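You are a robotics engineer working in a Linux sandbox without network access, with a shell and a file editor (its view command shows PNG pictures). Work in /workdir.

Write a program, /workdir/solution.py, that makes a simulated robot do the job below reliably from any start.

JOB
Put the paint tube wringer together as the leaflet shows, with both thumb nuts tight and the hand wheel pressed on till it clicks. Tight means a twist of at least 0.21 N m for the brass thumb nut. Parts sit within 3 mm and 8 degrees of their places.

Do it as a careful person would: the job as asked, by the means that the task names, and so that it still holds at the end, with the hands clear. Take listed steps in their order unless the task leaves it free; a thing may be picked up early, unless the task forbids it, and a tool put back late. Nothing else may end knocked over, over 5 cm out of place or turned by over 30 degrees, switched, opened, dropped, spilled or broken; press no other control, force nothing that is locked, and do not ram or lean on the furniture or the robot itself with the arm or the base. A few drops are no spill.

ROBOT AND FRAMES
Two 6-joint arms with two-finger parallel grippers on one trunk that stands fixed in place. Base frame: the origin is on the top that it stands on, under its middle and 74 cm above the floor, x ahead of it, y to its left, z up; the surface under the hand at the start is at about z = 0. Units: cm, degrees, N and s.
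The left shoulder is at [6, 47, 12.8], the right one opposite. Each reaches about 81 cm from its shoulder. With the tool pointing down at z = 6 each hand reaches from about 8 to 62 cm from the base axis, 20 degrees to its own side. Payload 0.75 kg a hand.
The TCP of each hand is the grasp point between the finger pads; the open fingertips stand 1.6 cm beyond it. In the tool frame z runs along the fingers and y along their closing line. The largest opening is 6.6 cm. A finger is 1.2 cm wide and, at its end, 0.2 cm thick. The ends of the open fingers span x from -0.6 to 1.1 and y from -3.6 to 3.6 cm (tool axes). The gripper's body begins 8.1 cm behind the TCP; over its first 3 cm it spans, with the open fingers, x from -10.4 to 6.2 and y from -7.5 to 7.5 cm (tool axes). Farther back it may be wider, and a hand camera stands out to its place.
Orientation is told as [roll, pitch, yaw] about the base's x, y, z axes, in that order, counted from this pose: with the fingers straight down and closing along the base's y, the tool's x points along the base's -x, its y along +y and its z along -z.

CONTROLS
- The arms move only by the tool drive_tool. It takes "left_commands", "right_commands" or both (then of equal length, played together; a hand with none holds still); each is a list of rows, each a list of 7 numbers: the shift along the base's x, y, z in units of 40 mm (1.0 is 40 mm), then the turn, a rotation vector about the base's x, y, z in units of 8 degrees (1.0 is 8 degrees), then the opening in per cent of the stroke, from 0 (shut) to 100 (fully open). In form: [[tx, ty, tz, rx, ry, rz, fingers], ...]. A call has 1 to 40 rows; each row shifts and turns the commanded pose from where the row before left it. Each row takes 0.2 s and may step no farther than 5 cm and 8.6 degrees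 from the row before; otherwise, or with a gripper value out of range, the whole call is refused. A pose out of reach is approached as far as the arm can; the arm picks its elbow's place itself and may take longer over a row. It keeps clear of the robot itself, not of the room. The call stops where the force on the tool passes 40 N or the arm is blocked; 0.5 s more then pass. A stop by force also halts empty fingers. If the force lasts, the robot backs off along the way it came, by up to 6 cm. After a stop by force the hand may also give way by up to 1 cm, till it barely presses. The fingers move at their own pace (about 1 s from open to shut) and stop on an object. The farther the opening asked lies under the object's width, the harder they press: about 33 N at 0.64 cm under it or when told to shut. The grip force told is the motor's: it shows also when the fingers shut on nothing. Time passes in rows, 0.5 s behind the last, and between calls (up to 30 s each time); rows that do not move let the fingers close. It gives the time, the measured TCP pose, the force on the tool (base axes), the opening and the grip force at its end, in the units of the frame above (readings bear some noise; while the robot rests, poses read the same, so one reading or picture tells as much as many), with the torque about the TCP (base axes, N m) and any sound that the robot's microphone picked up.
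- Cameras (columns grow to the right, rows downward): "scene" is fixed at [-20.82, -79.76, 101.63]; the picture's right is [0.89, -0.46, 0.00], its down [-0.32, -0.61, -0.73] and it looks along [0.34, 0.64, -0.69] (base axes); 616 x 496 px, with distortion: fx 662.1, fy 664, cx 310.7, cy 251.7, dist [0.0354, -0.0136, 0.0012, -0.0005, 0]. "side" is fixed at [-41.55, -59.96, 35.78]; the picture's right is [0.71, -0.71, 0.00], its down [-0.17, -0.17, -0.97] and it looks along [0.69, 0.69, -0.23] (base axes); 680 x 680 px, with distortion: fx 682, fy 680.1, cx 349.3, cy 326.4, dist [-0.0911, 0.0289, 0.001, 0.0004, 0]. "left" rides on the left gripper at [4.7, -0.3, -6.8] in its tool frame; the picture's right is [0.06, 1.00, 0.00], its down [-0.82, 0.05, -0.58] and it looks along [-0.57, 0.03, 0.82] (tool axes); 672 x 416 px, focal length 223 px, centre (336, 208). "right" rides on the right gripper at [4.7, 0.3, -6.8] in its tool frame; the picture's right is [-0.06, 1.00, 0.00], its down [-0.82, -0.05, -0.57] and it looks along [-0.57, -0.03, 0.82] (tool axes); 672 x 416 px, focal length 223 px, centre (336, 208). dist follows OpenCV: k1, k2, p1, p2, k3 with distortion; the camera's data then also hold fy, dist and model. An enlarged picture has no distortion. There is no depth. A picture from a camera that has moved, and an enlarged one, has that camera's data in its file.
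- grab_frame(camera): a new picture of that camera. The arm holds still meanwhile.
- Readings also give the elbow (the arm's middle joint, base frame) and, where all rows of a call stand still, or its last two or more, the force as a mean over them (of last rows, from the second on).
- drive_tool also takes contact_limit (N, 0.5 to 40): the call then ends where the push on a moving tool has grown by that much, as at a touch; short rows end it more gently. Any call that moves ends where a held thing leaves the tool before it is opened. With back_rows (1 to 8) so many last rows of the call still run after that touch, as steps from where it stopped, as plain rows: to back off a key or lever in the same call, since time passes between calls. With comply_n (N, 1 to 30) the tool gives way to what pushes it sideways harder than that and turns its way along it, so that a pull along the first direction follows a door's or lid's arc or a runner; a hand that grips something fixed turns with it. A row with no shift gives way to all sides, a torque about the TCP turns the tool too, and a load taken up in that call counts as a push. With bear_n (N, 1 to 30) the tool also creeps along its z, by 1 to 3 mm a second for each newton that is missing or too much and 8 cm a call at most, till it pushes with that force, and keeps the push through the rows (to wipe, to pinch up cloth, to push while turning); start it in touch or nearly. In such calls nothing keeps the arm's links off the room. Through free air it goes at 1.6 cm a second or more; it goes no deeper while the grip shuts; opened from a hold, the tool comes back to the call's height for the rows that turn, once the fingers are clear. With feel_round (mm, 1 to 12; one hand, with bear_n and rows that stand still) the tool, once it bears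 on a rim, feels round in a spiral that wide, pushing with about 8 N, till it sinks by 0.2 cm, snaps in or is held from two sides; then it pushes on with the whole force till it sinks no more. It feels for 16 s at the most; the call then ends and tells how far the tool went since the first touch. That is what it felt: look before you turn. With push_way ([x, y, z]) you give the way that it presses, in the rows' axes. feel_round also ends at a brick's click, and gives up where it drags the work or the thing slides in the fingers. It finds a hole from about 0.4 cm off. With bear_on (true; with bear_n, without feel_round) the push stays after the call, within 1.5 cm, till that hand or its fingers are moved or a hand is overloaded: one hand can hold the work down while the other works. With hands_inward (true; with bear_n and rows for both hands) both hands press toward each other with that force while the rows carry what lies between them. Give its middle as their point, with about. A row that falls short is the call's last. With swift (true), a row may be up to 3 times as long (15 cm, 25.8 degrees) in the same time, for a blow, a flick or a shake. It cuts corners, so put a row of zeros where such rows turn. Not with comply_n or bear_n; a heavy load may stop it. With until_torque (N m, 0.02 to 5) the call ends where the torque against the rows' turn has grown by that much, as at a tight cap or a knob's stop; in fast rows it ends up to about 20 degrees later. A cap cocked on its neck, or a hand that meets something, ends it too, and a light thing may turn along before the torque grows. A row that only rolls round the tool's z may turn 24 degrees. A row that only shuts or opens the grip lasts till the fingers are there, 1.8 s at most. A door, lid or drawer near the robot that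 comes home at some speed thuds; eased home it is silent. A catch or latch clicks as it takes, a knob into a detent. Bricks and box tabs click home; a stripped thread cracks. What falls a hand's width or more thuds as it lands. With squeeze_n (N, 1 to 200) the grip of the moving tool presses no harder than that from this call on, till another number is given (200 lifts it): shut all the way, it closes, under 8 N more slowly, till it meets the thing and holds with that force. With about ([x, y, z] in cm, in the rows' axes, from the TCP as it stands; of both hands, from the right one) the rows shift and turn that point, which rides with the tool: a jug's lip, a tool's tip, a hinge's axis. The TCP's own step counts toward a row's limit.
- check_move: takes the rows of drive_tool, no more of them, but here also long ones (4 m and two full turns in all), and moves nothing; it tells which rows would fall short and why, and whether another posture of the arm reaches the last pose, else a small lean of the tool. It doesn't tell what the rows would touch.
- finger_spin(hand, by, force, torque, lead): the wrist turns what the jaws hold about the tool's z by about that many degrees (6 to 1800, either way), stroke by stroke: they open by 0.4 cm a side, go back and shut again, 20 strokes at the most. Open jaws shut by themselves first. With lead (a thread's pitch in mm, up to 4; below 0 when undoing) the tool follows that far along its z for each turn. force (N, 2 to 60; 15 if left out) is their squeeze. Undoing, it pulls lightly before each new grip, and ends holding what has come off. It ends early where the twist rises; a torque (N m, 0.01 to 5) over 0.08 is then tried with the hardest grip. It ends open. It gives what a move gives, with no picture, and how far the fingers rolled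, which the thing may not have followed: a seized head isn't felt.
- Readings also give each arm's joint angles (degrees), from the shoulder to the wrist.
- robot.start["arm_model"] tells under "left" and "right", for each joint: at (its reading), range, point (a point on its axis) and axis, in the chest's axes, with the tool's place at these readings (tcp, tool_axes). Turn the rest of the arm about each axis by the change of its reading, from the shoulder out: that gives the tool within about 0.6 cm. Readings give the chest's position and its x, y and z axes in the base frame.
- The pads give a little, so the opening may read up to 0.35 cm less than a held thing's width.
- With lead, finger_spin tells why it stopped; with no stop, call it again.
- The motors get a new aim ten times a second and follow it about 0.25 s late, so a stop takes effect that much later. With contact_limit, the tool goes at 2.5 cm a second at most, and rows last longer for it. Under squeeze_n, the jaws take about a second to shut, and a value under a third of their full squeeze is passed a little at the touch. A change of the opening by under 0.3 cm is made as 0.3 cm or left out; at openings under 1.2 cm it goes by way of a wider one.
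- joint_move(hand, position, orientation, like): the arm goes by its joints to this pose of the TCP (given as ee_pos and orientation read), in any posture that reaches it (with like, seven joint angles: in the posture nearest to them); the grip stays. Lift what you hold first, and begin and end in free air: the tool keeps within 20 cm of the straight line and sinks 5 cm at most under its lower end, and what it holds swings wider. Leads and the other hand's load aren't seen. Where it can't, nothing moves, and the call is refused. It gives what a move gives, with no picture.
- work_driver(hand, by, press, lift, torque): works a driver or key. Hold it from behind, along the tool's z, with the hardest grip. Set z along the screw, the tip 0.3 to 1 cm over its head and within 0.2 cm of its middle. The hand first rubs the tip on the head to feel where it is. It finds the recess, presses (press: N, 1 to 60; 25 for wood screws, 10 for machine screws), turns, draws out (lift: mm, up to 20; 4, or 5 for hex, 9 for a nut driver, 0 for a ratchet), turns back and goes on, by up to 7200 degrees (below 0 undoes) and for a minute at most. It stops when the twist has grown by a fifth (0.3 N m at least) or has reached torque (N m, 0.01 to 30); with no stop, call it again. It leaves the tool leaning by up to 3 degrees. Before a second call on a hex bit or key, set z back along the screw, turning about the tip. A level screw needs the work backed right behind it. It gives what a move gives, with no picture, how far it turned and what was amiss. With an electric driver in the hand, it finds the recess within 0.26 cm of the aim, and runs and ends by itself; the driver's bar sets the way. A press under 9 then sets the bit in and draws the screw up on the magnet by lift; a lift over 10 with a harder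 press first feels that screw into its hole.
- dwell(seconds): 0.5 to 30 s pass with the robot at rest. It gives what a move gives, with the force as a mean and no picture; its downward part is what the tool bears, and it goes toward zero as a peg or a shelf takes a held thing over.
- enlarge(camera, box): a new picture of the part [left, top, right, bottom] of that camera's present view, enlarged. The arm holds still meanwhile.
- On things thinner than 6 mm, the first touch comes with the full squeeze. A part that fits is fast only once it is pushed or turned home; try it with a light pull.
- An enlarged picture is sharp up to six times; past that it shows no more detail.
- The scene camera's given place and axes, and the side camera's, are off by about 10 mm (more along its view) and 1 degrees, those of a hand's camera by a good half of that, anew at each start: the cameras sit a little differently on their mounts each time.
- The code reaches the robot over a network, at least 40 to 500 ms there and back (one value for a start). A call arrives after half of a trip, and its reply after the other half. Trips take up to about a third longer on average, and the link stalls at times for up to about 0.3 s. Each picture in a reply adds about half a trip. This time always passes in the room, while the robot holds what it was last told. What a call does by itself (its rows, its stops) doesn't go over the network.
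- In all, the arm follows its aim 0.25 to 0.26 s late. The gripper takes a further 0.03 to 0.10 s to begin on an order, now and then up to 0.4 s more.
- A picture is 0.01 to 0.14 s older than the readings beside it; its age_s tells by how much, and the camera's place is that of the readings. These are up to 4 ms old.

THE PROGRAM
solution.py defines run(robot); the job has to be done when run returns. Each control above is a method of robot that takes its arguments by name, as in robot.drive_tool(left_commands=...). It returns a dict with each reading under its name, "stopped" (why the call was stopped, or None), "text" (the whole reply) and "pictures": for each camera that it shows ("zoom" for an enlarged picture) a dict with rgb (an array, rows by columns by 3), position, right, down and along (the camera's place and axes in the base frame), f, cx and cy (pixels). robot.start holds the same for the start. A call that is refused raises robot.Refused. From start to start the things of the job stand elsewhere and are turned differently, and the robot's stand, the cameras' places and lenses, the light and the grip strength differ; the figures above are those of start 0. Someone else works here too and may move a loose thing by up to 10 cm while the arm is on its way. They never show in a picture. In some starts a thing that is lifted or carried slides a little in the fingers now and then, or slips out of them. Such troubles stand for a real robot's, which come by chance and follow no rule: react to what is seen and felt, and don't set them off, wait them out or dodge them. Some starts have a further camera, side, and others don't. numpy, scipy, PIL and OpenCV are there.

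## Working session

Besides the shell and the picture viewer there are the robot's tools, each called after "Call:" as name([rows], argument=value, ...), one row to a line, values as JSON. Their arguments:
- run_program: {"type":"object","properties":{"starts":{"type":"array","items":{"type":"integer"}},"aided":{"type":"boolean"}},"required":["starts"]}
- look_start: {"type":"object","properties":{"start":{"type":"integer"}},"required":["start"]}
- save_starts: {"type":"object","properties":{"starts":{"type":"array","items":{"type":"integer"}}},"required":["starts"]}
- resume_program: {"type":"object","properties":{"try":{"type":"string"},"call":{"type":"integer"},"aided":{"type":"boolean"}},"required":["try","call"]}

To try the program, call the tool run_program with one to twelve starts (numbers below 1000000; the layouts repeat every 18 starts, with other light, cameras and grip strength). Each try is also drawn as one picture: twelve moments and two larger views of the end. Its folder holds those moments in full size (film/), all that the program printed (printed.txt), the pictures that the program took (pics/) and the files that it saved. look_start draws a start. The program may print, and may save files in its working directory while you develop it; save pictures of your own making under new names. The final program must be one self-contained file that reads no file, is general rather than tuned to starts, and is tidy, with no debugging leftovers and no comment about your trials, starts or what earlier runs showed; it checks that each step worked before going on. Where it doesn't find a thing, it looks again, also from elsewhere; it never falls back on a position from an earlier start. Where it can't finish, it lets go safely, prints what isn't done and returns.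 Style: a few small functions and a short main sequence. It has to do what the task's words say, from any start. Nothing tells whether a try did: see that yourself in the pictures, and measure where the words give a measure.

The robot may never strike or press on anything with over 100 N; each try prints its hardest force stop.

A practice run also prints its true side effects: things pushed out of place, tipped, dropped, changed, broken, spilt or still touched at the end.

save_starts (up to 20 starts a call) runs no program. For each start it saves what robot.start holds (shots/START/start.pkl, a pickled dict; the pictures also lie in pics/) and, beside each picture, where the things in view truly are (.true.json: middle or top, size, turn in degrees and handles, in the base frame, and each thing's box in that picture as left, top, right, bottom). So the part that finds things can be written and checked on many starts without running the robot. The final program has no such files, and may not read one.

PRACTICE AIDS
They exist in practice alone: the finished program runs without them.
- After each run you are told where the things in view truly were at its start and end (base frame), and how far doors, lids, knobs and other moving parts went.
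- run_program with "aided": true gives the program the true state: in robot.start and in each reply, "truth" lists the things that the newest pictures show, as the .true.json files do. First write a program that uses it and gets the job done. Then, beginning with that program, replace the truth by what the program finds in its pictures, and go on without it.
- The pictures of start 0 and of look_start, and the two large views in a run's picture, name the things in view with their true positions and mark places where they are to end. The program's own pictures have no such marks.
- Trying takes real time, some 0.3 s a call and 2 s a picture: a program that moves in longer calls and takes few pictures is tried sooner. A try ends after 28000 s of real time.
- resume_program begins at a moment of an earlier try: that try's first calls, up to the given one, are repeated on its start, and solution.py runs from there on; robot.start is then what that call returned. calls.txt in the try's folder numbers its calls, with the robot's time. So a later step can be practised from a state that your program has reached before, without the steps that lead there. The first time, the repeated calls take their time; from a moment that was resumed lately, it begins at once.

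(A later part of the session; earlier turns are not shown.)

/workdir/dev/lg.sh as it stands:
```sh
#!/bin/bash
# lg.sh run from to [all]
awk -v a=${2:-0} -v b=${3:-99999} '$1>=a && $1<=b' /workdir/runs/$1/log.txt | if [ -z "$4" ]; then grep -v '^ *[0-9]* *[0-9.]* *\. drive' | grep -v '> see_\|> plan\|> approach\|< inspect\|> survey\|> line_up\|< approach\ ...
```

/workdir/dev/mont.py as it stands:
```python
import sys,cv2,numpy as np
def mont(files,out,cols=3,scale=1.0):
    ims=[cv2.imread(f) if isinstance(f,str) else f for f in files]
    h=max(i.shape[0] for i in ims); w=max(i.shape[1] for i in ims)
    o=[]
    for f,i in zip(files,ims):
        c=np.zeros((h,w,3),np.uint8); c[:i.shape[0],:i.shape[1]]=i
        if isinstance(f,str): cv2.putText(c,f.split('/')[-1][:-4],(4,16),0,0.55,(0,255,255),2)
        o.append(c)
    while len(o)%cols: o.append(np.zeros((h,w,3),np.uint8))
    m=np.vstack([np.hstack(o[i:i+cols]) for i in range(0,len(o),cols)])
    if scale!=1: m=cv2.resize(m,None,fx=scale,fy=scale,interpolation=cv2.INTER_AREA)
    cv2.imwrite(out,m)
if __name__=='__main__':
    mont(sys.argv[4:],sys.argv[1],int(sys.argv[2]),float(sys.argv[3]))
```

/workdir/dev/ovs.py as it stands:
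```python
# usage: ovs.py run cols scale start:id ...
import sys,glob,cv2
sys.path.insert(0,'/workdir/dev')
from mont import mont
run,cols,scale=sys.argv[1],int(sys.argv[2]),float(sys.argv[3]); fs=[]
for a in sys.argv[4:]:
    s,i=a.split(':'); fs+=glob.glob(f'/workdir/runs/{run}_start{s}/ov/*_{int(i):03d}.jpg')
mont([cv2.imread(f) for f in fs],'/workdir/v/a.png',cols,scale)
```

```bash
cd /workdir; cat src/d_kin.py; cat src/b_pic.py
```

```text
# ---------------------------------------------------------------- the arms

UPPER_ARM, FOREARM, WRIST, TRUNK = 30.594, 30.0, 20.0, 5.0
REACH, EASY_REACH = 59.6, 57.5  # how far the wrist goes from the shoulder at the most, and on long ways
FLANGE = np.array([[0, 0, 1.0], [0, 1, 0], [-1, 0, 0]])
LOWEST, HIGHEST = np.radians([[-170, -160, -5, -120, 12, -168], [170, -12, 160, 120, 121, 168]])
LAG = np.radians([0.19, 1.12, 0.55, 0.21, 0.31, 0.2])  # how far friction holds each joint back from its aim
STIFFNESS, IDLE_TORQUE = np.degrees([1.7, 1.7, 1.7, 0.55, 0.55, 0.17]), np.array([0, -0.7, -0.25, 0, 0, 0])  # N m a radian, N m
FOCAL, PICTURE, CRUISE = 223, np.array([672, 416]), 19.0


class Mishap(Exception):
    """A step didn't work; the part has to be looked for and taken again."""


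def about(axis, angle):
    R, c, s = np.eye(3), np.cos(angle), np.sin(angle)
    i, j = (axis + 1) % 3, (axis + 2) % 3
    R[i, i], R[i, j], R[j, i], R[j, j] = c, -s, s, c
    return R


def downward(yaw=0.0, pitch=0.0, roll=0.0):
    return turn(Z, yaw) @ turn(Y, pitch) @ turn(X, roll) @ np.diag([-1.0, 1, -1])


def backed(T, distance):
    return T @ pose(-distance * Z)


def above(T):
    return pose(Z * max(0, CRUISE - T[2, 3])) @ T


def forward(shoulder, q):
    A = about(2, q[0]) @ about(1, q[1])
    B = A @ about(1, q[2])
    C = B @ about(0, q[3]) @ about(1, q[4]) @ about(0, q[5])
    return pose(shoulder + UPPER_ARM * A[:, 0] + FOREARM * B[:, 0] + WRIST * C[:, 0], C @ FLANGE)


def joints(shoulder, T):
    w = backed(T, WRIST)[:3, 3] - shoulder
    d = np.linalg.norm(w)
    lift = np.arcsin(w[2] / d) + np.arccos(np.clip((UPPER_ARM ** 2 + d * d - FOREARM ** 2) / (2 * UPPER_ARM * d), -1, 1))
    bend = np.arccos(np.clip((d * d - UPPER_ARM ** 2 - FOREARM ** 2) / (2 * UPPER_ARM * FOREARM), -1, 1))
    swing = np.arctan2(w[1], w[0])
    M = (about(2, swing) @ about(1, bend - lift)).T @ T[:3, :3] @ FLANGE.T
    return np.array([swing, -lift, bend, np.arctan2(M[1, 0], -M[2, 0]), np.arccos(np.clip(M[0, 0], -1, 1)), np.arctan2(M[0, 1], M[0, 2])])


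class Hand:
    """One arm with its gripper and camera. q is the joints as read, q + offsets as they truly are, q + slack as last ordered."""

    def __init__(self, robot, listen, name, side):
        self.robot, self.listen, self.name, self.side, self.shoulder = robot, listen, name, side, np.array([6, 47 * side, 12.8])
        self.offsets, self.slack, self.opening, self.knocks = np.zeros(6), np.zeros(6), WIDEST, 0
        self.part = self.held = self.grip = None  # what it holds, that part's pose in the tool's axes, and the grip as planned
        self.read(robot.start)
        self.order = self.tool[:3, :3]  # the tool's turn as last ordered
        camera = robot.start['pictures'][name]
        axes = Rotation.from_matrix(np.c_[camera['right'], camera['down'], camera['along']]).as_matrix()
        self.mount = inv(self.tool) @ pose(camera['position'], axes)

    def read(self, reply):
        roll, pitch, yaw = reply[self.name + '_orientation']
        self.q = joints(self.shoulder, pose(reply[self.name + '_ee_pos'], downward(yaw, pitch, roll)))
        self.width, self.reply = reply[self.name + '_width'], reply

    def call(self, control, **arguments):
        try:
            reply = getattr(self.robot, control)(**arguments)
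        except self.robot.Refused as refusal:
            raise Mishap(f'the robot refused a call ({refusal})')
        self.listen(str(reply.get('heard')))
        return reply

    def at(self, q):
        return forward(self.shoulder, q + self.offsets)

    @property
    def tool(self):
        return self.at(self.q)

    @property
    def load(self):
        return self.tool @ self.held

    def within(self, T, reach=EASY_REACH):
        """Pose T, drawn toward the shoulder till the wrist is within that reach."""
        w = backed(T, WRIST)[:3, 3] - self.shoulder
        short = min(0, np.sqrt(max(reach ** 2 - w[2] ** 2, 1)) / np.hypot(*w[:2]) - 1)
        return pose(short * w * [1, 1, 0]) @ T

    def solve(self, T):
        """The joint readings for pose T, or for a pose near it if T is out of reach."""
        return (joints(self.shoulder, self.within(T, REACH)) - self.offsets).clip(LOWEST, HIGHEST)

    def reaches(self, T):
        """Whether the arm gets to T with some play in its joints, and with its forearm clear of the trunk."""
        q, wrist = self.solve(T), backed(T, WRIST)[:3, 3]
        if np.linalg.norm(wrist - self.shoulder) > REACH - 0.8 or (q < LOWEST + 0.1).any() or (q > HIGHEST - 0.1).any():
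            return False
        return np.hypot(*np.linspace(self.shoulder, wrist, 30)[:, :2].T).min() > TRUNK

    def play(self, rows, **options):
        for row in rows:
            self.order = Rotation.from_rotvec(8 * row[3:], degrees=True).as_matrix() @ self.order
        for i in range(0, len(rows), 40):
            commands = [[*map(float, row), min(100.0, 100 * self.opening / WIDEST)] for row in rows[i:i + 40]]
            self.read(self.call('drive_tool', **{self.name + '_commands': commands}, **options))
            if self.reply['stopped']:
                break

    def sense(self):
        """Tells from the motors' torques how far the joints' aims lie beyond them."""
        force, torque = np.array(self.reply[self.name + '_contact_force']), np.array(self.reply[self.name + '_ft_torque'])
        here, *moved = [backed(forward(self.shoulder, self.q + 1e-5 * e), WRIST) for e in np.eye(7, 6, -1)]
        work = np.array([force @ (T - here)[:3, 3] / 100 + torque @ rotvec(T[:3, :3] @ here[:3, :3].T) for T in moved])
        self.slack = (-work / 1e-5 - IDLE_TORQUE) / STIFFNESS

    def anchor(self):
        """Orders the present pose anew, so that the ordered turn is known exactly."""
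        place = dict(position=self.reply[self.name + '_ee_pos'], orientation=self.reply[self.name + '_orientation'])
        self.read(self.call('joint_move', hand=self.name, **place))
        self.order = downward(*place['orientation'][::-1])

    def roll(self, to, **options):
        """Rolls the wrist alone to this angle. Gives the torque against it."""
        angle = to - np.degrees(self.q[5])
        n = int(abs(angle) / 23.5) + 1
        self.play([np.r_[0, 0, 0, self.order[:, 2] * angle / n / 8]] * n, **options)
        return -np.sign(angle) * self.tool[:3, 2] @ self.reply[self.name + '_ft_torque']

    def drive(self, aims, **options):
        """Orders the joints through these aims, a row or more for each."""
        rows, last = [], self.q + self.slack
        for aim in aims:
            A, B = forward(self.shoulder, last), forward(self.shoulder, aim)
            step = np.r_[(B[:3, 3] - A[:3, 3]) / 4, np.degrees(rotvec(B[:3, :3] @ A[:3, :3].T)) / 8].round(7)
            n = int(max(np.linalg.norm(step[:3]) / 1.2, np.linalg.norm(step[3:]) / 1.05)) + 1
            rows, last = rows + [step / n] * n, aim
        self.play(rows, **options)
        self.slack = 0 * LAG if self.reply['stopped'] else last - self.q
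        if self.part and self.width < self.grip.width / 2:
            self.part = None
            raise Mishap('it left the fingers')

    def move(self, *poses, pace=3.5):
        """Goes straight from pose to pose through free air, each joint's aim ahead by its lag."""
        aims, last, slack = [], self.q, self.slack.clip(-LAG, LAG)
        for T in poses:
            start, goal = last, self.solve(T)
            a, b = self.at(start)[:3, 3], self.at(goal)[:3, 3]
            n = int(max(np.linalg.norm(b - a) / pace, abs(goal - start)[3:].max() / np.radians(7))) + 1
            for t in np.r_[1:n, n - 0.5, n - 0.15, n] / n:
                q = self.solve(pose(a + t * (b - a), self.at(start + t * (goal - start))[:3, :3]))
                slack, last = (slack + 4 * (q - last)).clip(-LAG, LAG), q
                aims.append(q + slack)
        self.drive(aims)
        if self.reply['stopped']:
            self.knocks += 1
            raise Mishap('the arm was stopped: ' + str(self.reply['stopped']))
        self.slack = np.where(abs(slack) < LAG, self.slack.clip(-LAG, LAG), slack)
        if np.linalg.norm((self.at(last) - self.tool)[:3, 3]) > 4.5:
            raise Mishap(f'the {self.name} arm fell short')

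    def travel(self, T):
        """Goes to T; unless it is close by, up and over everything."""
        step = twist(inv(self.tool) @ T)
        near = np.linalg.norm(step[:3]) < 3 and np.linalg.norm(step[3:]) < 0.3
        self.move(*([] if near else [self.within(above(self.tool)), self.within(above(T))]), T)

    def bear(self, way, distance, force, **options):
        """Creeps straight along way, about so far, or till it presses with that force."""
        lead = (4 * (self.solve(pose(0.5 * way) @ self.tool) - self.q)).clip(-LAG, LAG) if distance else self.slack
        self.drive([self.q + lead] * int(np.clip(distance / 0.22, 2, 40)), bear_n=force, push_way=[*map(float, way)], **options)
        self.slack = 0 * LAG if self.reply['stopped'] else lead

    def set_fingers(self, opening, squeeze=200):
        self.opening = opening
        self.play([np.zeros(6)], squeeze_n=squeeze)

    def let_go(self, opening):
        self.part = None
        self.set_fingers(opening)
        self.sense()

    def rates(self, points):
        """How points in the tool's axes move with each joint."""
        return np.array([apply(self.at(self.q + 1e-5 * e), points) - apply(self.tool, points) for e in np.eye(6)]) / 1e-5

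    def nudge(self, points, goals, way, play):
        """Lines points in the tool's axes up with their goals, seen along way. Friction holds the arm while its light joints are tapped."""
        def miss():
            return ((goals - apply(self.tool, points)) @ flat).ravel()

        def effect(chosen):
            return (self.rates(points) @ flat).reshape(6, -1).T * chosen
        flat = np.eye(3) - np.outer(way, way)
        light = max(np.array([[1, 0, 0, 0, 1, 1], [1, 0, 0, 1, 0, 1]]), key=lambda chosen: np.linalg.svd(effect(chosen))[1][1])
        boost, before, rest = np.zeros(6), np.zeros(6), self.q
        for n in range(10):
            if np.linalg.norm(miss().reshape(-1, 3), axis=1).max() < play + 0.008 * n:
                break
            J, start = effect(light), np.where(light, self.q, rest)
            step = np.linalg.solve(J.T @ J + 0.3 * np.eye(6), J.T @ miss())
            step *= abs(step) * np.linalg.norm(J, axis=0) / len(points) ** 0.5 > 0.45 * play
            boost *= step * before > 0
            tap = start + step + np.sign(step) * LAG * (0.9 + boost)
            self.drive([tap, tap, start + step / 2])
            boost, before = np.where((self.q - start) * np.sign(step) < 0.3 * abs(step), boost + 0.3, boost / 2), step
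            self.slack += 0.5 * light * (self.q - start - step)  # a joint that strays shows where its aim truly lies

    def look(self, point, radius, cover=()):
        """A picture round a point, wide enough for a ball of that radius."""
        camera = self.tool @ self.mount
        c = apply(inv(camera), point)
        half = PICTURE / 2 * np.clip(FOCAL * radius * np.linalg.norm(c) / c[2] ** 2 / (PICTURE[1] / 2), 1 / 6, 1)
        middle = np.clip(PICTURE / 2 + FOCAL * c[:2] / max(c[2], 1), half, PICTURE - half)
        reply = self.call('enlarge', camera=self.name, box=[round(v) for v in (*(middle - half), *(middle + half))])
        return View(reply['pictures']['zoom'], camera, [(fingers_shape(round(self.width, 1)), self.tool), *cover])


# ---------------------------------------------------------------- pictures

class View:
    """One picture, the pose of its camera, and the (shape, pose) of things that may be in the way."""

    def __init__(self, picture, camera, cover=()):
        self.rgb, self.camera, self.eye, self.cover = np.ascontiguousarray(picture['rgb']), camera, camera[:3, 3], list(cover)
        self.f, self.centre = picture['f'], np.array([picture['cx'], picture['cy']]) - 0.5
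        self.size = np.array(self.rgb.shape[1::-1])
        self.tone = np.sqrt(self.rgb.astype(np.float32) / np.float32(max(np.percentile(self.rgb[::4, ::4], 90), 60)) + 0.01)
        self.blurred = {}

    def smooth(self, sigma):
        if sigma not in self.blurred:
            self.blurred[sigma] = cv2.GaussianBlur(self.tone, (0, 0), sigma)
        return self.blurred[sigma]

    def project(self, points):
        c = (points - self.eye) @ self.camera[:3, :3]
        return self.centre + self.f * c[..., :2] / np.maximum(c[..., 2:], 0.3)

    def ray(self, pixel):
        d = (np.asarray(pixel, float) - self.centre) / self.f
        return unit(np.concatenate([d, np.ones_like(d[..., :1])], -1)) @ self.camera[:3, :3].T

    def shows(self, points):
        pixels = self.project(points)
        seen = ((pixels > 3) & (pixels < self.size - 4)).all(-1)
        for shape, T in self.cover:
            seen[seen] = ~shape.hides(apply(inv(T), self.eye), apply(inv(T), points[seen]))
        return seen


def sample(image, pixels):
    return cv2.remap(image, pixels.astype(np.float32), None, cv2.INTER_LINEAR, borderMode=cv2.BORDER_REPLICATE)


def shown(view, shape, T, most=1400):
    """Indices of the shape's edge points that the view would show at pose T."""
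    eye = apply(inv(T), view.eye)
    index = np.flatnonzero(shape.facing(eye)[0])
    if len(index) > most:
        index = index[np.linspace(0, len(index) - 1, most).astype(int)]
    index = index[view.shows(apply(T, shape.points[index]))]
    return index[~shape.hides(eye, shape.points[index])]


def trace(view, shape, T, index):
    """Pixels of edge points, the directions across the edges, and how far each moves across per twist of the shape."""
    p, C = shape.points[index], inv(view.camera) @ T
    c, uv = apply(C, p), view.project(apply(T, p))
    across = unit(view.project(apply(T, p + 0.01 * shape.along[index])) - uv + 1e-12)[:, ::-1] * [-1, 1]
    g = view.f / c[:, 2:] * np.c_[across, -(across * c[:, :2]).sum(1) / c[:, 2]] @ C[:3, :3]
    return uv, across, np.c_[g, np.cross(p, g)]


def steps_across(view, uv, across, reach):
    """Offsets along each point's cross line, and the strength of the colour step there (zero off the peaks)."""
    stride = max(1.0, reach / 12)
    s = np.arange(-int(reach / stride) - 2, int(reach / stride) + 3) * stride
    image, along = view.smooth(round(0.7 * stride, 1)), across[:, ::-1] * [-1, 1]
    profile = sum(sample(image, (uv + side * stride * along)[:, None] + s[:, None] * across[:, None]) for side in (-2, 0, 2))
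    g = np.linalg.norm(profile[:, 2:] - profile[:, :-2], axis=2) / 3
    a, b, c = g[:, :-2], g[:, 1:-1], g[:, 2:]
    peak = (b > a) & (b >= c)
    offset = s[2:-2] + stride * 0.5 * (a - c) / np.minimum(a - 2 * b + c, -1e-9) * peak
    return offset, peak * b ** 2 / (b ** 2 + 0.05 ** 2)


def agreement(view, shape, T):
    """The share of the shape's edges that the picture bears out at pose T: in all, and in the direction where it is least."""
    index = shown(view, shape, T)
    if len(index) < 12:
        return 0.0
    uv, across, _ = trace(view, shape, T, index)
    offset, strength = steps_across(view, uv, across, 3)
    met = (strength * np.exp(-0.5 * (offset / 1.2) ** 2)).max(1)
    least = np.linalg.eigvals(np.linalg.solve(across.T @ across + np.eye(2), (across.T * met) @ across)).real.min()
    return float(met.mean() + least) / 2


def leeway(shift, degrees, axes=np.eye(3)):
    """How far a pose may be off along and about the given axes, as a covariance in the base frame."""
    both = np.kron(np.eye(2), axes)
    return both @ np.diag(np.r_[np.ones(3) * shift, np.ones(3) * np.radians(degrees)] ** 2) @ both.T


def fit(view, shape, T, doubt, reaches=(16, 8, 4, 2.5), base=None):
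    """Moves pose T till the shape's edges lie on the picture's, and gives the agreement and the pose.
    What the picture leaves open stays near base, within the doubt."""
    base = T if base is None else base
    both = np.kron(np.eye(2), base[:3, :3])
    hold = both.T @ np.linalg.inv(doubt) @ both
    for reach in reaches:
        index = shown(view, shape, T)
        if len(index) < 12:
            return 0.0, T
        uv, across, _ = trace(view, shape, T, index)
        offset, strength = steps_across(view, uv, across, reach)
        for sigma in reach * np.array([0.6, 0.5, 0.4, 0.3, 0.3]):
            now, _, J = trace(view, shape, T, index)
            miss = offset - ((now - uv) * across).sum(1)[:, None]
            like = strength * np.exp(-0.5 * (miss / sigma) ** 2)
            share = 60 / len(index) / sigma ** 2 * like / (like.sum(1, keepdims=True) + 0.15)
            T = T @ untwist(np.linalg.solve((J.T * share.sum(1)) @ J + hold, J.T @ (share * miss).sum(1) - hold @ twist(inv(base) @ T)))
    return agreement(view, shape, T), T


def edge_maps(view, scale):
    """For eight directions, how strong an edge lies near each pixel of the picture shrunk by scale."""
    image = cv2.GaussianBlur(cv2.resize(view.tone, None, fx=1 / scale, fy=1 / scale, interpolation=cv2.INTER_AREA), (0, 0), 0.6)
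    gx, gy = cv2.Sobel(image, -1, 1, 0) / 4, cv2.Sobel(image, -1, 0, 1) / 4
    xx, yy, xy = (gx * gx).sum(2), (gy * gy).sum(2), (gx * gy).sum(2)
    power, maps = xx + yy + 1e-9, []
    for a in np.arange(8) * np.pi / 8:
        aligned = (xx * np.cos(a) ** 2 + yy * np.sin(a) ** 2 + xy * np.sin(2 * a)) / power
        strength = (power / (power + 0.1 ** 2) * aligned ** 4).astype(np.float32)
        maps.append(cv2.GaussianBlur(cv2.dilate(strength, np.ones((2, 2))), (0, 0), 0.9))
    return np.array(maps)


def rank(view, shape, guesses, doubt):
    """Slides each guessed pose over the picture as far as the doubt allows. Gives (score, pose), best first, and the grain in pixels."""
    per_cm = view.f / np.mean([np.linalg.norm(T[:3, 3] - view.eye) for T in guesses])
    scale = max(1.0, per_cm * (2 * shape.radius) ** 0.7 / 36)
    n = int(np.linalg.eigvalsh(doubt[:3, :3])[-1] ** 0.5 * per_cm / scale / 1.5) + 1
    shifts, pad = (np.mgrid[-n:n + 1, -n:n + 1].reshape(2, -1).T * 1.5).round().astype(int), 2 * n + 2
    maps, ranked = np.pad(edge_maps(view, scale), ((0, 0), (pad, pad), (pad, pad))), []
    for T in guesses:
        index = shown(view, shape, T, most=140)
        if len(index) >= 14:
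            uv, across, _ = trace(view, shape, T, index)
            u, v = ((uv + 0.5) / scale + 0.5).astype(int).T + pad
            k = (np.arctan2(across[:, 1], across[:, 0]) * 8 / np.pi).round().astype(int) % 8
            score = maps.take(np.ravel_multi_index((k, v, u), maps.shape) + (shifts @ [1, maps.shape[2]])[:, None]).sum(1) / (len(index) + 10)
            middle = apply(T, shape.points[index].mean(0))
            J = (view.project(middle + 0.01 * np.eye(3)) - view.project(middle)).T / 0.01
            slide = doubt[:3, :3] @ J.T @ np.linalg.solve(J @ doubt[:3, :3] @ J.T, scale * shifts[score.argmax()])
            ranked.append((score.max(), pose(slide) @ T))
    return sorted(ranked, key=lambda r: -r[0]), scale


def best(fits):
    return max(fits, key=lambda r: r[0])


def search(view, shape, guesses, doubt, keep=6, allowed=lambda T: True):
    """The agreement and the pose of the best fit that the guesses lead to. The first guess is also tried as it stands."""
    ranked, scale = rank(view, shape, guesses, doubt)
    starts = [guesses[0], *itertools.islice((T for _, T in ranked[:60] if allowed(T)), keep)]
    fits = [fit(view, shape, T, doubt, np.maximum(scale * np.array([4, 2.5, 1.5, 1, 0]), 2.5)) for T in starts]
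    return best((agrees * allowed(T), T) for agrees, T in fits)
```

```bash
cd /workdir; dev/lg.sh 049_start157 345 480 | grep -v "see_held\|CHECKPOINT before" | head -130
```

```text
 345 1106.0 > inspect left thumb nut [10.57 7.14 0.71]
 346 1106.0 see NUT 0.70 [10.55 7.11 0.74] rot [0.8 0.3 1.4] #171 up [-0. 0.01 1. ] OK [0.7 0.21 0.36 0.7 0.7 0.7 0.71 0.7 ]
 346 1106.0 > grasp left thumb nut grip(w2.77 z[ 0. 0. -1.] p[0. 0. 1.25] True) [10.55 7.11 0.74]
 348 1112.0 see NUT 0.70 [10.58 7.07 0.66] rot [ 0.6 -0.2 -15.8] #172
 352 1117.6 see NUT 0.60 [10.55 6.77 4.85] rot [ 0.2 -0.4 -16.6] #173
 352 1117.6 CHECKPOINT holding thumb nut real 2771 cpu 442
 352 1117.6 > slide_in left
 355 1124.2 see NUT 0.57 [27.33 -0.46 14.97] rot [ 0.9 1. -0.9] #174
 355 1124.2 see NUT 0.57 [27.33 -0.46 14.97] rot [ 0.8 1.1 -0.9] #175
 355 1124.2 see NUT 0.58 [27.33 -0.46 14.97] rot [ 0.8 1.1 -1.1] #176
 356 1124.2 see FRAME 0.44 [23.95 4.04 0.21] rot [ 1.8 -0.2 -0.3] #177
 356 1124.2 see BRIDGED 0.56 [23.88 4.03 0.01] rot [0. 0.4 0.5] #178
 358 1130.3 see NUT 0.60 [27.6 -0.33 13.64] rot [-0.2 0.5 -1.5] #179
 359 1130.3 see FRAME 0.44 [23.93 4.05 0.2 ] rot [1. 0.3 0.1] #180
 359 1130.3 see BRIDGED 0.56 [23.88 4.05 0.06] rot [0.1 0.7 0.5] #181
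 362 1137.2 nudge [-0.06 -0.11 0. ] -> [ 0.02 0.03 -0. ] 3 calls
 362 1137.2 > creep_in left
 363 1141.5 bear 5 [ 0. -0.03 1.75] [-0.7 -0.5 0. ] -> [-0.18 0.01 0.55] [-1.1 -0.6 0. ] F [5.14, -11.36, 7.21] HEARD 
 364 1141.5 see NUT 0.67 [27.34 -0.41 12.57] rot [ 0.3 -0.1 -0.5] #182
 365 1141.5 see FRAME 0.38 [23.9 4.06 0.08] rot [0.8 1. 0. ] #183
 365 1141.5 see BRIDGED 0.59 [23.8 4.03 0.04] rot [ 0.5 2.3 -0.5] #184
 365 1141.5 < creep_in True cpu 1.4
 365 1141.5 < slide_in None cpu 5.6
 367 1148.0 > check left thumb nut grip(w2.77 z[ 0. 0. -1.] p[0. 0. 1.25] True)
 368 1148.0 see FRAME 0.44 [23.84 4.01 0.19] rot [ 1.9 2.2 -1.3] #185
 368 1148.0 see BRIDGED 0.56 [23.8 4.08 0.26] rot [ 2.3 3.7 -0.6] #186
 369 1148.0 see NUT 0.63 [27.3 -0.46 12.39] rot [-1.6 0.8 0.4] #187
 369 1148.0 > grasp left thumb nut grip(w2.77 z[ 0. 0. -1.] p[0. 0. 1.25] True) [27.3 -0.46 12.39]
 371 1152.6 see NUT 0.71 [27.35 -0.46 12.55] rot [0.1 0.1 0.2] #188
 373 1156.7 < check True cpu 1.8
 373 1156.7 CHECKPOINT holding thumb nut real 2831 cpu 449
 373 1156.7 > slide_in left
 374 1160.2 bear 6 [-0.64 0.47 0.73] [-3.9 -2.9 0.1] -> [-0.41 0.18 6.05] [-5. -3.4 0.2] F [-6.18, 11.45, -5.42] HEARD 
 377 1163.4 see NUT 0.58 [28.22 -1. 14.93] rot [ 4.6 3.2 -1.9] #189
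 377 1163.4 see NUT 0.58 [28.22 -1.01 14.93] rot [ 4.5 3.2 -1.5] #190
 378 1163.4 see FRAME 0.47 [23.78 4.07 0.08] rot [ 2.5 3.7 -0.8] #191
 378 1163.4 see BRIDGED 0.60 [23.82 4.19 0.18] rot [3. 5.4 0.9] #192
 380 1168.0 see NUT 0.60 [28.62 -0.85 13.14] rot [ 3. 5.5 -0.5] #193
 381 1168.0 see FRAME 0.37 [23.83 4.1 0.04] rot [ 4. 4.4 -1.9] #194
 381 1168.0 see BRIDGED 0.48 [23.74 4.23 -0.06] rot [2.4 4.1 1. ] #195
 386 1177.9 nudge [-0.36 0.08 0.03] -> [-0.02 -0.02 0. ] 5 calls
 386 1177.9 > creep_in left
 387 1182.2 bear 5 [ 0.17 -0.07 1.86] [ 1.2 1.4 -0. ] -> [0.11 0.01 1.43] [-0.2 0.5 0. ] F [8.71, -15.03, 6.74] HEARD 
 388 1186.1 bear 5 [0.11 0.01 1.43] [-0.2 0.5 0. ] -> [0.08 0.07 1.4 ] [-0.9 0.1 0.1] F [2.54, -3.08, 7.86] HEARD 
 389 1186.1 see NUT 0.62 [28.19 -0.61 12.91] rot [ 1.5 5.2 -0.8] #196
 390 1186.1 see FRAME 0.43 [23.81 4.05 0.07] rot [ 2. 3.8 -1.1] #197
 390 1186.1 see BRIDGED 0.56 [23.79 4.05 0.01] rot [ 2.3 3.7 -1.4] #198
 390 1186.1 < creep_in False cpu 1.0
 391 1196.3 bear 9 {'feel_round': 4} [0.31 0.4 1.33] [-0.8 1.5 0.1] -> [ 0.31 -0.1 0.66] [-1.8 1.3 0.2] F [2.02, -3.2, 11.27] it sank and bears again, or is held from two sides; the comm HEARD 
 391 1196.3 > creep_in left
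 392 1199.6 bear 5 [ 0.31 -0.1 0.66] [-1.8 1.3 0.2] -> [ 0.27 -0.3 0.42] [-2.8 1.1 0.2] F [6.96, -13.72, 7.92] HEARD 
 393 1199.6 see NUT 0.26 [27.99 -1.69 11.56] rot [-2.3 4.7 -1.6] #199
 393 1199.6 see NUT 0.29 [27.69 -1.46 11.21] rot [-7.3 5.8 -2.2] #200
 393 1199.6 see NUT 0.28 [27.75 -1.4 11.23] rot [-5.8 5.2 2.8] #201
 393 1199.6 ! creep_in it does not show in the fingers
 393 1199.6 ! slide_in it does not show in the fingers
 393 1199.6 CHECKPOINT mishap thumb nut real 2898 cpu 454
 393 1199.6 > recover thumb nut
 394 1205.1 bear 6 [ 0.27 -0.3 0.42] [-2.8 1.1 0.2] -> [ 0.49 -0.31 4.51] [-2.4 1.2 0.2] F [-8.14, 14.34, -5.31] HEARD 
 394 1205.1 > put_aside left
 396 1215.8 bear 3 [-17.85 9.33 -8.32] [ 0.5 -3.9 -0.2] -> [-17.83 9.44 -10.89] [ 0.8 -3.8 -0.2] F [-0.34, -0.73, 4.69] HEARD 
 398 1219.3 > inspect left thumb nut [10. 8. 0.] 3
 399 1219.3 see NUT 0.80 [9.96 9.5 0.62] rot [-0.7 0.2 0.3] #202 up [-0. -0.01 1. ] OK [0.8 0.21 0.4 ]
 403 1227.3 > fetch thumb nut
 403 1227.3 < plan (left,grip(w2.77 z[ 0. 0. -1.] p[0. 0. 1.25] True),[9.96 9.5 0.71],None) cpu 1.5
 404 1232.4 > inspect left thumb nut [9.96 9.5 0.62]
 405 1232.4 see NUT 0.72 [10.01 9.51 0.7 ] rot [0.4 0.2 1.5] #203 up [-0. 0.01 1. ] OK [0.72 0.25 0.38 0.72 0.72 0.72 0.72 0.72]
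 405 1232.4 > grasp left thumb nut grip(w2.77 z[ 0. 0. -1.] p[0. 0. 1.25] True) [10.01 9.51 0.7 ]
 407 1237.5 see NUT 0.70 [10.03 9.53 0.68] rot [0.6 0.2 0.6] #204
 411 1243.5 see NUT 0.60 [9.9 9.16 4.94] rot [0.4 0.1 1.8] #205
 411 1243.5 CHECKPOINT holding thumb nut real 2948 cpu 460
 411 1243.5 > slide_in left
 414 1250.1 see NUT 0.58 [28.35 -1.11 14.7 ] rot [ 2.7 4.2 -0.5] #206
 415 1250.1 see FRAME 0.48 [23.81 4.08 0.11] rot [ 2.4 3.4 -0.9] #207
 415 1250.1 see BRIDGED 0.60 [23.75 4.12 -0.01] rot [ 2.2 3.4 -0.5] #208
 417 1254.1 see NUT 0.61 [27.91 -0.83 13.19] rot [2.4 3.4 0.6] #209
 418 1254.1 see FRAME 0.47 [23.86 4.06 0.15] rot [ 2.3 2.9 -0.8] #210
 418 1254.1 see BRIDGED 0.58 [23.82 4.04 0.05] rot [ 1.5 2.8 -0.6] #211
 419 1258.0 nudge [-0.05 -0.03 0. ] -> [ 0.03 -0.01 -0. ] 1 calls
 419 1258.0 > creep_in left
 420 1262.1 bear 5 [ 0.05 -0.04 1.56] [ 0.7 0.7 -0. ] -> [0.04 0.02 1.2 ] [-0.5 0. 0. ] F [7.78, -14.23, 7.8] HEARD 
 421 1265.8 bear 5 [0.04 0.02 1.2 ] [-0.5 0. 0. ] -> [-0.01 0.05 1.13] [-1. -0.2 0. ] F [2.0, -3.01, 6.92] HEARD 
 422 1265.8 see NUT 0.65 [27.78 -0.74 12.92] rot [4.9 2.9 0.7] #212
 423 1265.8 see FRAME 0.42 [23.9 4.05 0.28] rot [ 1.8 2.2 -0.6] #213
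 423 1265.8 see BRIDGED 0.57 [23.9 4.08 0.29] rot [ 1.7 2.8 -0.4] #214
 423 1265.8 < creep_in False cpu 1.1
 424 1273.2 bear 9 {'feel_round': 4} [-0.13 0.06 0.96] [ 3.2 0.1 -0.2] -> [-0.24 -0.38 0.25] [ 2.1 -0.3 -0.1] F [2.29, -4.85, 10.47] it sank and bears again, or is held from two sides; the comm HEARD 
 424 1273.2 > creep_in left
 425 1276.1 bear 5 [-0.24 -0.38 0.25] [ 2.1 -0.3 -0.1] -> [-0.26 -0.56 0.1 ] [ 0.9 -0.9 -0.1] F [5.98, -12.85, 8.92] HEARD 
 426 1276.1 see NUT 0.25 [27.57 -1.38 11.73] rot [11.5 3.5 3.3] #215
 426 1276.1 see NUT 0.28 [27.55 -1.14 12.08] rot [15.6 2.4 1.1] #216
 426 1276.1 see NUT 0.78 [27.66 -1.37 12.47] rot [43.5 1.1 3.6] #217
 427 1276.1 see FRAME 0.39 [24.01 4.15 0.46] rot [ 2.6 3. -0.9] #218
 427 1276.1 see BRIDGED 0.61 [24.09 3.38 0.04] rot [ 0.6 2.6 -11.4] #219
 427 1276.1 < creep_in False cpu 2.8
 428 1283.5 bear 6 [0.55 0.53 0.64] [42.5 0.5 -1.9] -> [0.73 0.59 4.97] [43.2 1. -1.9] F [-7.57, 14.42, -5.27] HEARD 
 431 1288.9 see NUT 0.77 [27.35 -1.92 15.14] rot [ 1. 2.5 -5.9] #220
 432 1288.9 see FRAME 0.16 [24.31 3.67 -0.12] rot [ 1.3 2.7 -11.3] #221
 432 1288.9 see BRIDGED 0.84 [24.72 4.78 0.15] rot [ 0.9 0.9 -11.9] #222
 434 1292.2 see NUT 0.78 [27.53 -0.53 14.01] rot [ 0.8 0.7 -7. ] #223
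 435 1292.2 see FRAME 0.16 [24.48 3.95 0.41] rot [ 0.6 0.6 -9.5] #224
 435 1292.2 see BRIDGED 0.89 [24.72 4.68 0.07] rot [ 0.3 0.8 -11.9] #225
 437 1297.1 nudge [-0.18 0.01 0. ] -> [-0.02 0.01 0. ] 2 calls
 437 1297.1 > creep_in left
 438 1301.6 bear 5 [ 0.05 -0.03 1.98] [ 0.6 0.1 -0. ] -> [ 0.08 -0. 0.72] [ 0.2 0.1 -0. ] F [1.55, 1.42, 7.05] HEARD 
 439 1305.0 bear 5 [ 0.08 -0. 0.72] [ 0.2 0.1 -0. ] -> [ 0.08 -0.01 0.71] [0.1 0.2 0. ] F [1.78, 1.59, 7.93] HEARD 
 440 1305.0 see NUT 0.79 [27.42 -0.44 12.68] rot [-0.3 0.7 -6.8] #226
 441 1305.0 see FRAME 0.15 [24.59 3.51 0.52] rot [ 0.9 1.5 -8.6] #227
 441 1305.0 see BRIDGED 0.95 [24.7 4.62 0.07] rot [ 0.1 1.1 -11.8] #228
 441 1305.0 < creep_in True cpu 0.9
 441 1305.0 < slide_in None cpu 8.3
 443 1310.6 > check left thumb nut grip(w2.77 z[ 0. 0. -1.] p[0. 0. 1.25] True)
 444 1310.6 see FRAME 0.21 [24.39 3.68 0.32] rot [-0.2 1.9 -5. ] #229
 444 1310.6 see BRIDGED 0.67 [24.46 4.71 0.15] rot [ 0.6 2.2 -12.2] #230
 445 1310.6 see NUT 0.82 [27.43 -0.49 12.75] rot [ 0.1 0.5 -12. ] #231
 445 1310.6 > grasp left thumb nut grip(w2.77 z[ 0. 0. -1.] p[0. 0. 1.25] True) [27.43 -0.49 12.75]
 447 1315.7 see NUT 0.73 [27.3 -0.42 12.58] rot [ 0.4 0.4 -12.3] #232
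 448 1317.9 nudge [-0.19 0.14 0. ] -> [ 0.04 0.08 -0. ] 1 calls
 450 1321.3 < check True cpu 1.4
 450 1321.3 CHECKPOINT holding thumb nut real 3080 cpu 470
 450 1321.3 > slide_in left
 450 1321.3 > creep_in left
 451 1324.4 bear 5 [0.02 0.15 0.6 ] [-0.6 -1.7 0. ] -> [0.02 0.16 0.59] [-1. -2.2 0. ] F [5.67, -10.71, 8.73] HEARD 
 452 1324.4 see NUT 0.67 [27.35 -0.38 12.6 ] rot [ 0.4 -0.3 -11. ] #233
 453 1324.4 see FRAME 0.48 [23.9 3.96 0.19] rot [ 0.8 0.9 -2. ] #234
 453 1324.4 see BRIDGED 0.43 [24.06 3.76 0.42] rot [ 0.3 2.9 -6.1] #235
 454 1324.4 see FRAME 0.49 [23.89 4.09 0.24] rot [ 1.1 2.6 -0.2] #236
 454 1324.4 see BRIDGED 0.60 [23.91 4.1 0.27] rot [ 1.1 3. -0.1] #237
 454 1324.4 < see_frame None cpu 2.9
 454 1324.4 < creep_in True cpu 3.2
```

```bash
cd /workdir; python3 dev/ovs.py 049 3 0.8 157:178 157:184 157:186 157:192 157:214 157:228
```

```text
(no output)
```

View /workdir/v/a.png

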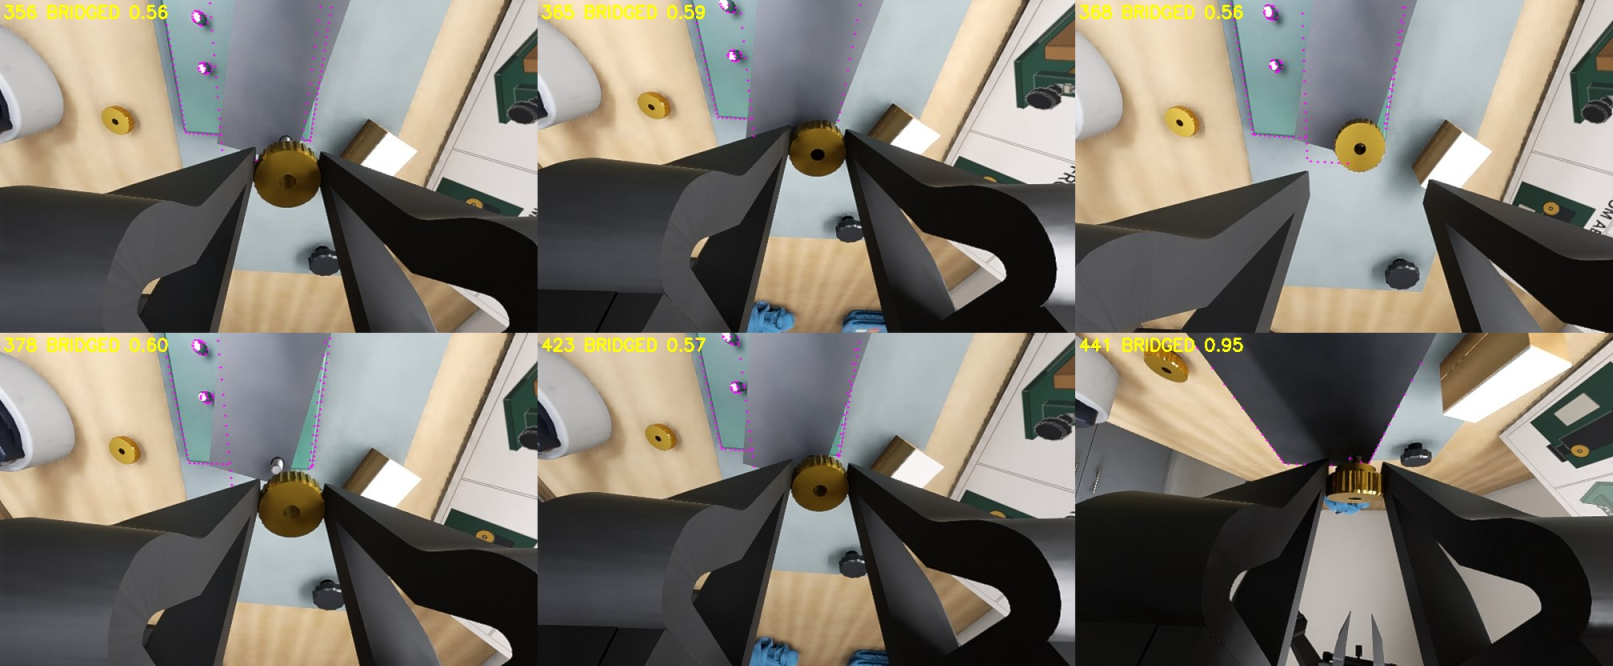

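```bash
cd /workdir; cat dev/n6.py | head -30; python3 dev/n6.py 049 | tail -40; ls runs/049_start142/film runs/049_start156/film; cat runs/049_start142/printed.txt runs/049_start156/printed.txt
```

```text
import glob,re,sys
for f in sorted(glob.glob(f'/workdir/runs/{sys.argv[1]}_start*/log.txt')):
    L=open(f).read().split('\n')
    for i,l in enumerate(L):
        if 'CHECKPOINT on stud' in l:
            out=[]
            for x in L[i+1:]:
                if 'CHECKPOINT' in x: break
                m=re.search(r'< reach_nut ([-\d.]+)',x)
                if m: out.append('| h'+m.group(1))
                m=re.search(r'roll ([-\d]+) -> ([-\d]+) tq ([-\d.]+) w [\d.]+ (stop)?',x)
                if m and m.group(1)!='-160': out.append(m.group(3)[1:]+('@'+m.group(2)+'s' if m.group(4) else ''))
            s=' '.join(out).split('| ')
            print(f.split('/')[3][9:],len(s)-1,'| '.join(s[-4:]))
141 8 h0.23 .05 | h0.15 .03 | h0.02 0.27@121s | h-0.02 .06 .19 .31 .39
141 8 h0.36 .05 | h0.25 .08 | h0.19 0.16@92s | h0.12 .16 .23 .37
144 8 h0.32 0.01 | h0.27 .04 | h0.14 0.05@76s | h0.06 .41
144 8 h0.40 .08 | h0.34 .08 | h0.26 0.11@123s | h0.18 .06 .15 .27 .33 .37
146 8 h0.32 0.02 | h0.21 .01 | h0.11 0.11@101s | h0.03 .16 .21 .28 .36
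146 8 h0.37 .01 | h0.27 .07 | h0.18 0.18@80s | h0.09 .36
147 9 h0.25 .02 | h0.24 .12 | h0.08 0.18@-138s | h0.12 .38
147 8 h0.38 .02 | h0.30 .07 | h0.22 0.14@69s | h0.13 .16 .11 .08 .26 .33 .42
150 8 h0.29 .06 | h0.20 .05 | h0.13 0.32@131s | h0.03 .32 .25 .21 .23 .19 .12 .14 .23 .36
150 8 h0.34 .04 | h0.27 .08 | h0.19 0.09@133s | h0.09 .30 .21 .21 .18 .07 .29 .35 .46
151 8 h0.30 .04 | h0.21 .03 | h0.10 0.12@91s | h0.06 .27 .31 .36 .40
151 8 h0.35 .02 | h0.26 .06 | h0.18 0.12@76s | h0.15 .34 .34 .32 .17 .19 .10 .12 .21 .29 .45
152 9 h0.22 .02 | h0.12 0.06@118s | h0.05 .15 .14 .05 .07 .17 .15 .23 .26 .26 .34 | h0.06 .35 .40
152 8 h0.34 .05 | h0.27 .05 | h0.20 0.22@99s | h0.15 .33 .24 .19 .22 .14 .09 .16 .25 .39
154 8 h0.33 .04 | h0.24 0.03 | h0.16 0.04@100s | h0.10 .16 .11 .04 .14 .24 .42
154 8 h0.38 0.01 | h0.29 .03 | h0.20 0.06@159s | h0.13 .30 .27 .18 .12 .10 .10 .18 .36 .35 .44
155 8 h0.33 .02 | h0.24 .05 | h0.16 0.08@132s | h0.08 .12 .12 .20 .20 .25 .33 .37
155 9 h0.29 .03 | h0.17 0.07@118s | h0.14 .10 .13 .14 .16 .11 .17 .19 .24 .24 .35 | h0.14 .28 .36
runs/049_start142/film:
00_0s.png
01_61s.png
02_118s.png
03_211s.png
04_324s.png
05_511s.png
06_720s.png
07_1064s.png
08_1254s.png
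09_1563s.png
10_1837s.png
11_2192s.png

runs/049_start156/film:
00_0s.png
01_59s.png
02_120s.png
03_219s.png
04_342s.png
05_540s.png
06_759s.png
07_1009s.png
08_1254s.png
09_1547s.png
10_1909s.png
11_2328s.png
white spacer block: it does not show in its place
steel roller: let fall on purpose
steel roller: it is not to be seen
steel roller: it is not to be seen
steel roller: it is not to be seen
steel roller: it is not to be seen
steel roller: it is not to be seen
steel roller: it is not to be seen
steel roller: it is not to be seen
steel roller: it is not to be seen
Stopped, as the steel roller could not be fitted. Not done: steel roller, red pressure block, red pressure block, bridge plate, thumb nut, thumb nut, tube bed, hand wheel
white spacer block: let fall on purpose
steel roller: let fall on purpose
steel roller: it is not to be seen
steel roller: it is not to be seen
steel roller: it is not to be seen
steel roller: it is not to be seen
steel roller: it is not to be seen
steel roller: it is not to be seen
steel roller: it is not to be seen
steel roller: it is not to be seen
Stopped, as the steel roller could not be fitted. Not done: steel roller, red pressure block, red pressure block, bridge plate, thumb nut, thumb nut, tube bed, hand wheel
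```

```bash
cd /workdir; python3 -c "
from PIL import Image
import glob
ims=[Image.open(sorted(glob.glob(f'runs/049_start{s}/film/*.png'))[-1]) for s in (142,156)]
print([i.size for i in ims])
W=sum(i.size[0] for i in ims);H=max(i.size[1] for i in ims)
o=Image.new('RGB',(W,H));x=0
for i in ims:o.paste(i,(x,0));x+=i.size[0]
o.save('v/b.png')
"; dev/lg.sh 049_start142 140 260 | grep -v "see_held" | head -70
```

```text
[(640, 400), (640, 400)]
 140 478.1 see BLOCK 0.50 [26.14 8.45 7.05] rot [ 5.1 -0.4 -1.1] #79
 140 478.1 < check False cpu 2.7
 140 478.1 CHECKPOINT mishap white spacer block real 1725 cpu 281
 140 478.1 > recover white spacer block
 145 490.3 > check left white spacer block grip(w1.75 z[ 0. 0. -1.] p[0. 0. 1.2] True)
 146 490.3 see FRAME 0.76 [24.13 3.8 0.04] rot [-0.2 -0.1 -0.1] #80
 146 490.3 see BRIDGED 0.55 [24.13 3.8 0.06] rot [-0.2 0.1 -0.3] #81
 147 490.3 see BLOCK 0.65 [26.11 8.21 7.33] rot [-2.3 -0.2 -0.7] #82
 147 490.3 < check True cpu 2.9
 147 490.3 < recover None cpu 3.0
 147 490.3 CHECKPOINT before steel roller real 1748 cpu 284
 147 490.3 > fetch steel roller
 147 490.3 < plan (left,grip(w2.48 z[ 0. 0. -1.] p[0. 0. 0.7] True),[26.49 24.1 2.3 ],None) cpu 0.2
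 148 499.4 > inspect left steel roller [26.49 24.1 2.3 ]
 149 499.4 see STEEL 0.61 [26.58 23.88 2.44] rot [-0. -0.2 -0.1] #83 up [ 0. -0. 1.] OK [0.61 0.61 0.62 0.62]
 149 499.4 > grasp left steel roller grip(w2.48 z[ 0. 0. -1.] p[0. 0. 0.7] True) [26.58 23.88 2.44]
 151 503.1 see STEEL 0.60 [26.6 23.95 2.52] rot [ 0.6 -0.1 -0.2] #84
 155 507.8 see STEEL 0.62 [26.67 23.77 6.56] rot [ 0.1 -0.5 -0. ] #85
 155 507.8 CHECKPOINT holding steel roller real 1774 cpu 286
 155 507.8 > slide_in left
 157 512.6 HEARD drive_tool thud
 157 512.6 DROPPED steel roller [26.29 11.43 19. ]
 157 512.6 ! slide_in let fall on purpose
 157 512.6 CHECKPOINT mishap steel roller real 1782 cpu 287
 157 512.6 > recover steel roller
 162 519.2 > check left steel roller grip(w2.48 z[ 0. 0. -1.] p[0. 0. 0.7] True)
 163 519.2 see FRAME 0.79 [24.09 3.84 0.03] rot [-0.1 0.3 -0.3] #86
 163 519.2 see BRIDGED 0.51 [24.08 3.81 0.01] rot [-0.7 -0.8 -0.1] #87
 163 519.2 < see_frame None cpu 2.0
 164 519.2 see STEEL 0.43 [26.23 4.08 8.09] rot [-3.7 -0. 0.2] #88
 164 519.2 < check False cpu 2.6
 165 529.4 > check left steel roller grip(w2.48 z[ 0. 0. -1.] p[0. 0. 0.7] True)
 166 529.4 see FRAME 0.77 [24.23 3.83 -0.01] rot [ 0.2 -0.3 -0.4] #89
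 166 529.4 see BRIDGED 0.48 [24.21 3.84 -0.05] rot [-0.3 1.1 0.1] #90
 167 529.4 see STEEL 0.42 [26.08 3.42 8.23] rot [-0. -0.4 -0.3] #91
 167 529.4 < check False cpu 2.2
 167 529.4 < recover None cpu 4.9
 167 529.4 CHECKPOINT before steel roller real 1814 cpu 291
 167 529.4 > fetch steel roller
 171 553.7 > inspect right steel roller [19.94 12.43 2.71]
 172 553.7 see STEEL 0.25 [19.96 12.01 2.87] rot [ 0.9 1. 95. ] #92 up [-0. 0.02 1. ] no [0.25 0.23]
 174 567.3 > inspect right steel roller [45.6 -7.72 2.21]
 175 567.3 see STEEL 0.23 [45.38 -7.51 1.78] rot [0.5 0. 0. ] #93 up [-0. 0.01 1. ] no [0.23 0.23]
 175 567.3 > inspect right steel roller [ 44.77 -22.63 1.79]
 176 567.3 see STEEL 0.24 [ 44.57 -22.83 2.04] rot [ -6.2 -26.7 176.2] #94 up [-0.06 -0.3 0.95] no [0.22 0.24]
 178 581.1 > inspect left steel roller [20.68 -3.47 4.47]
 179 581.1 see STEEL 0.27 [20.79 -3.14 4.63] rot [ 0.2 0.1 89.6] #95 up [0. 0. 1.] no [0.27 0.27]
 179 581.1 > inspect left steel roller [46.02 2.1 1.6 ]
 180 581.1 see STEEL 0.31 [46.18 2.2 1.86] rot [ 1. 11.5 -178.7] #96 up [-0.01 -0.13 0.99] no [0.19 0.31]
 189 624.3 > inspect right steel roller [45.21 -9.69 1.51]
 190 624.3 see STEEL 0.42 [45.4 -9.61 1.38] rot [12.3 -2.1 5.2] #97 up [0.05 0.21 0.98] no [0.28 0.42]
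 193 639.4 > inspect left steel roller [-0.91 -8.95 1.85]
 194 639.4 see STEEL 0.17 [-0.95 -8.78 1.82] rot [ 0. 0.5 147.5] #98 up [-0. 0.01 1. ] no [0.17 0.16]
 194 639.4 > inspect left steel roller [46.11 6.82 1.78]
 195 639.4 see STEEL 0.27 [46.31 6.79 1.48] rot [-6.1 -0.1 -3. ] #99 up [ 0. -0.11 0.99] no [0.26 0.27]
 198 655.9 > inspect right steel roller [45.94 -2.11 1.82]
 199 655.9 see STEEL 0.30 [46.05 -2.18 1.99] rot [-1.6 -9.4 -3.4] #100 up [ 0.16 -0.02 0.99] no [0.08 0.3 ]
 199 655.9 > inspect right steel roller [19.46 12.91 2.07]
 200 655.9 see STEEL 0.29 [19.47 12.96 1.72] rot [-0.4 3.6 93.5] #101 up [-0.04 0.04 1. ] no [0.28 0.29]
 203 674.5 > inspect left steel roller [ 44.88 -16.64 2.22]
 204 674.5 see STEEL 0.20 [ 44.85 -17.06 1.94] rot [-2.2 4. -0.6] #102 up [-0.07 -0.04 1. ] no [0.2 0.2]
 207 690.9 > inspect right steel roller [ 30.41 -26.18 2.56]
 208 690.9 see STEEL 0.24 [ 30.64 -25.84 2.31] rot [-0.3 -0.2 86.9] #103 up [-0. -0.01 1. ] no [0.24 0.22]
 210 702.3 > inspect left steel roller [26.51 16.04 1.85]
 211 702.3 see STEEL 0.20 [26.4 16.26 2.26] rot [-0.1 -0. -2. ] #104 up [ 0. -0. 1.] no [0.2 0.19]
 211 702.3 < survey None cpu 110.7
 211 702.3 ! approach it is not to be seen
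 211 702.3 ! fetch it is not to be seen
 211 702.3 CHECKPOINT mishap steel roller real 2197 cpu 402
 211 702.3 > recover steel roller
```

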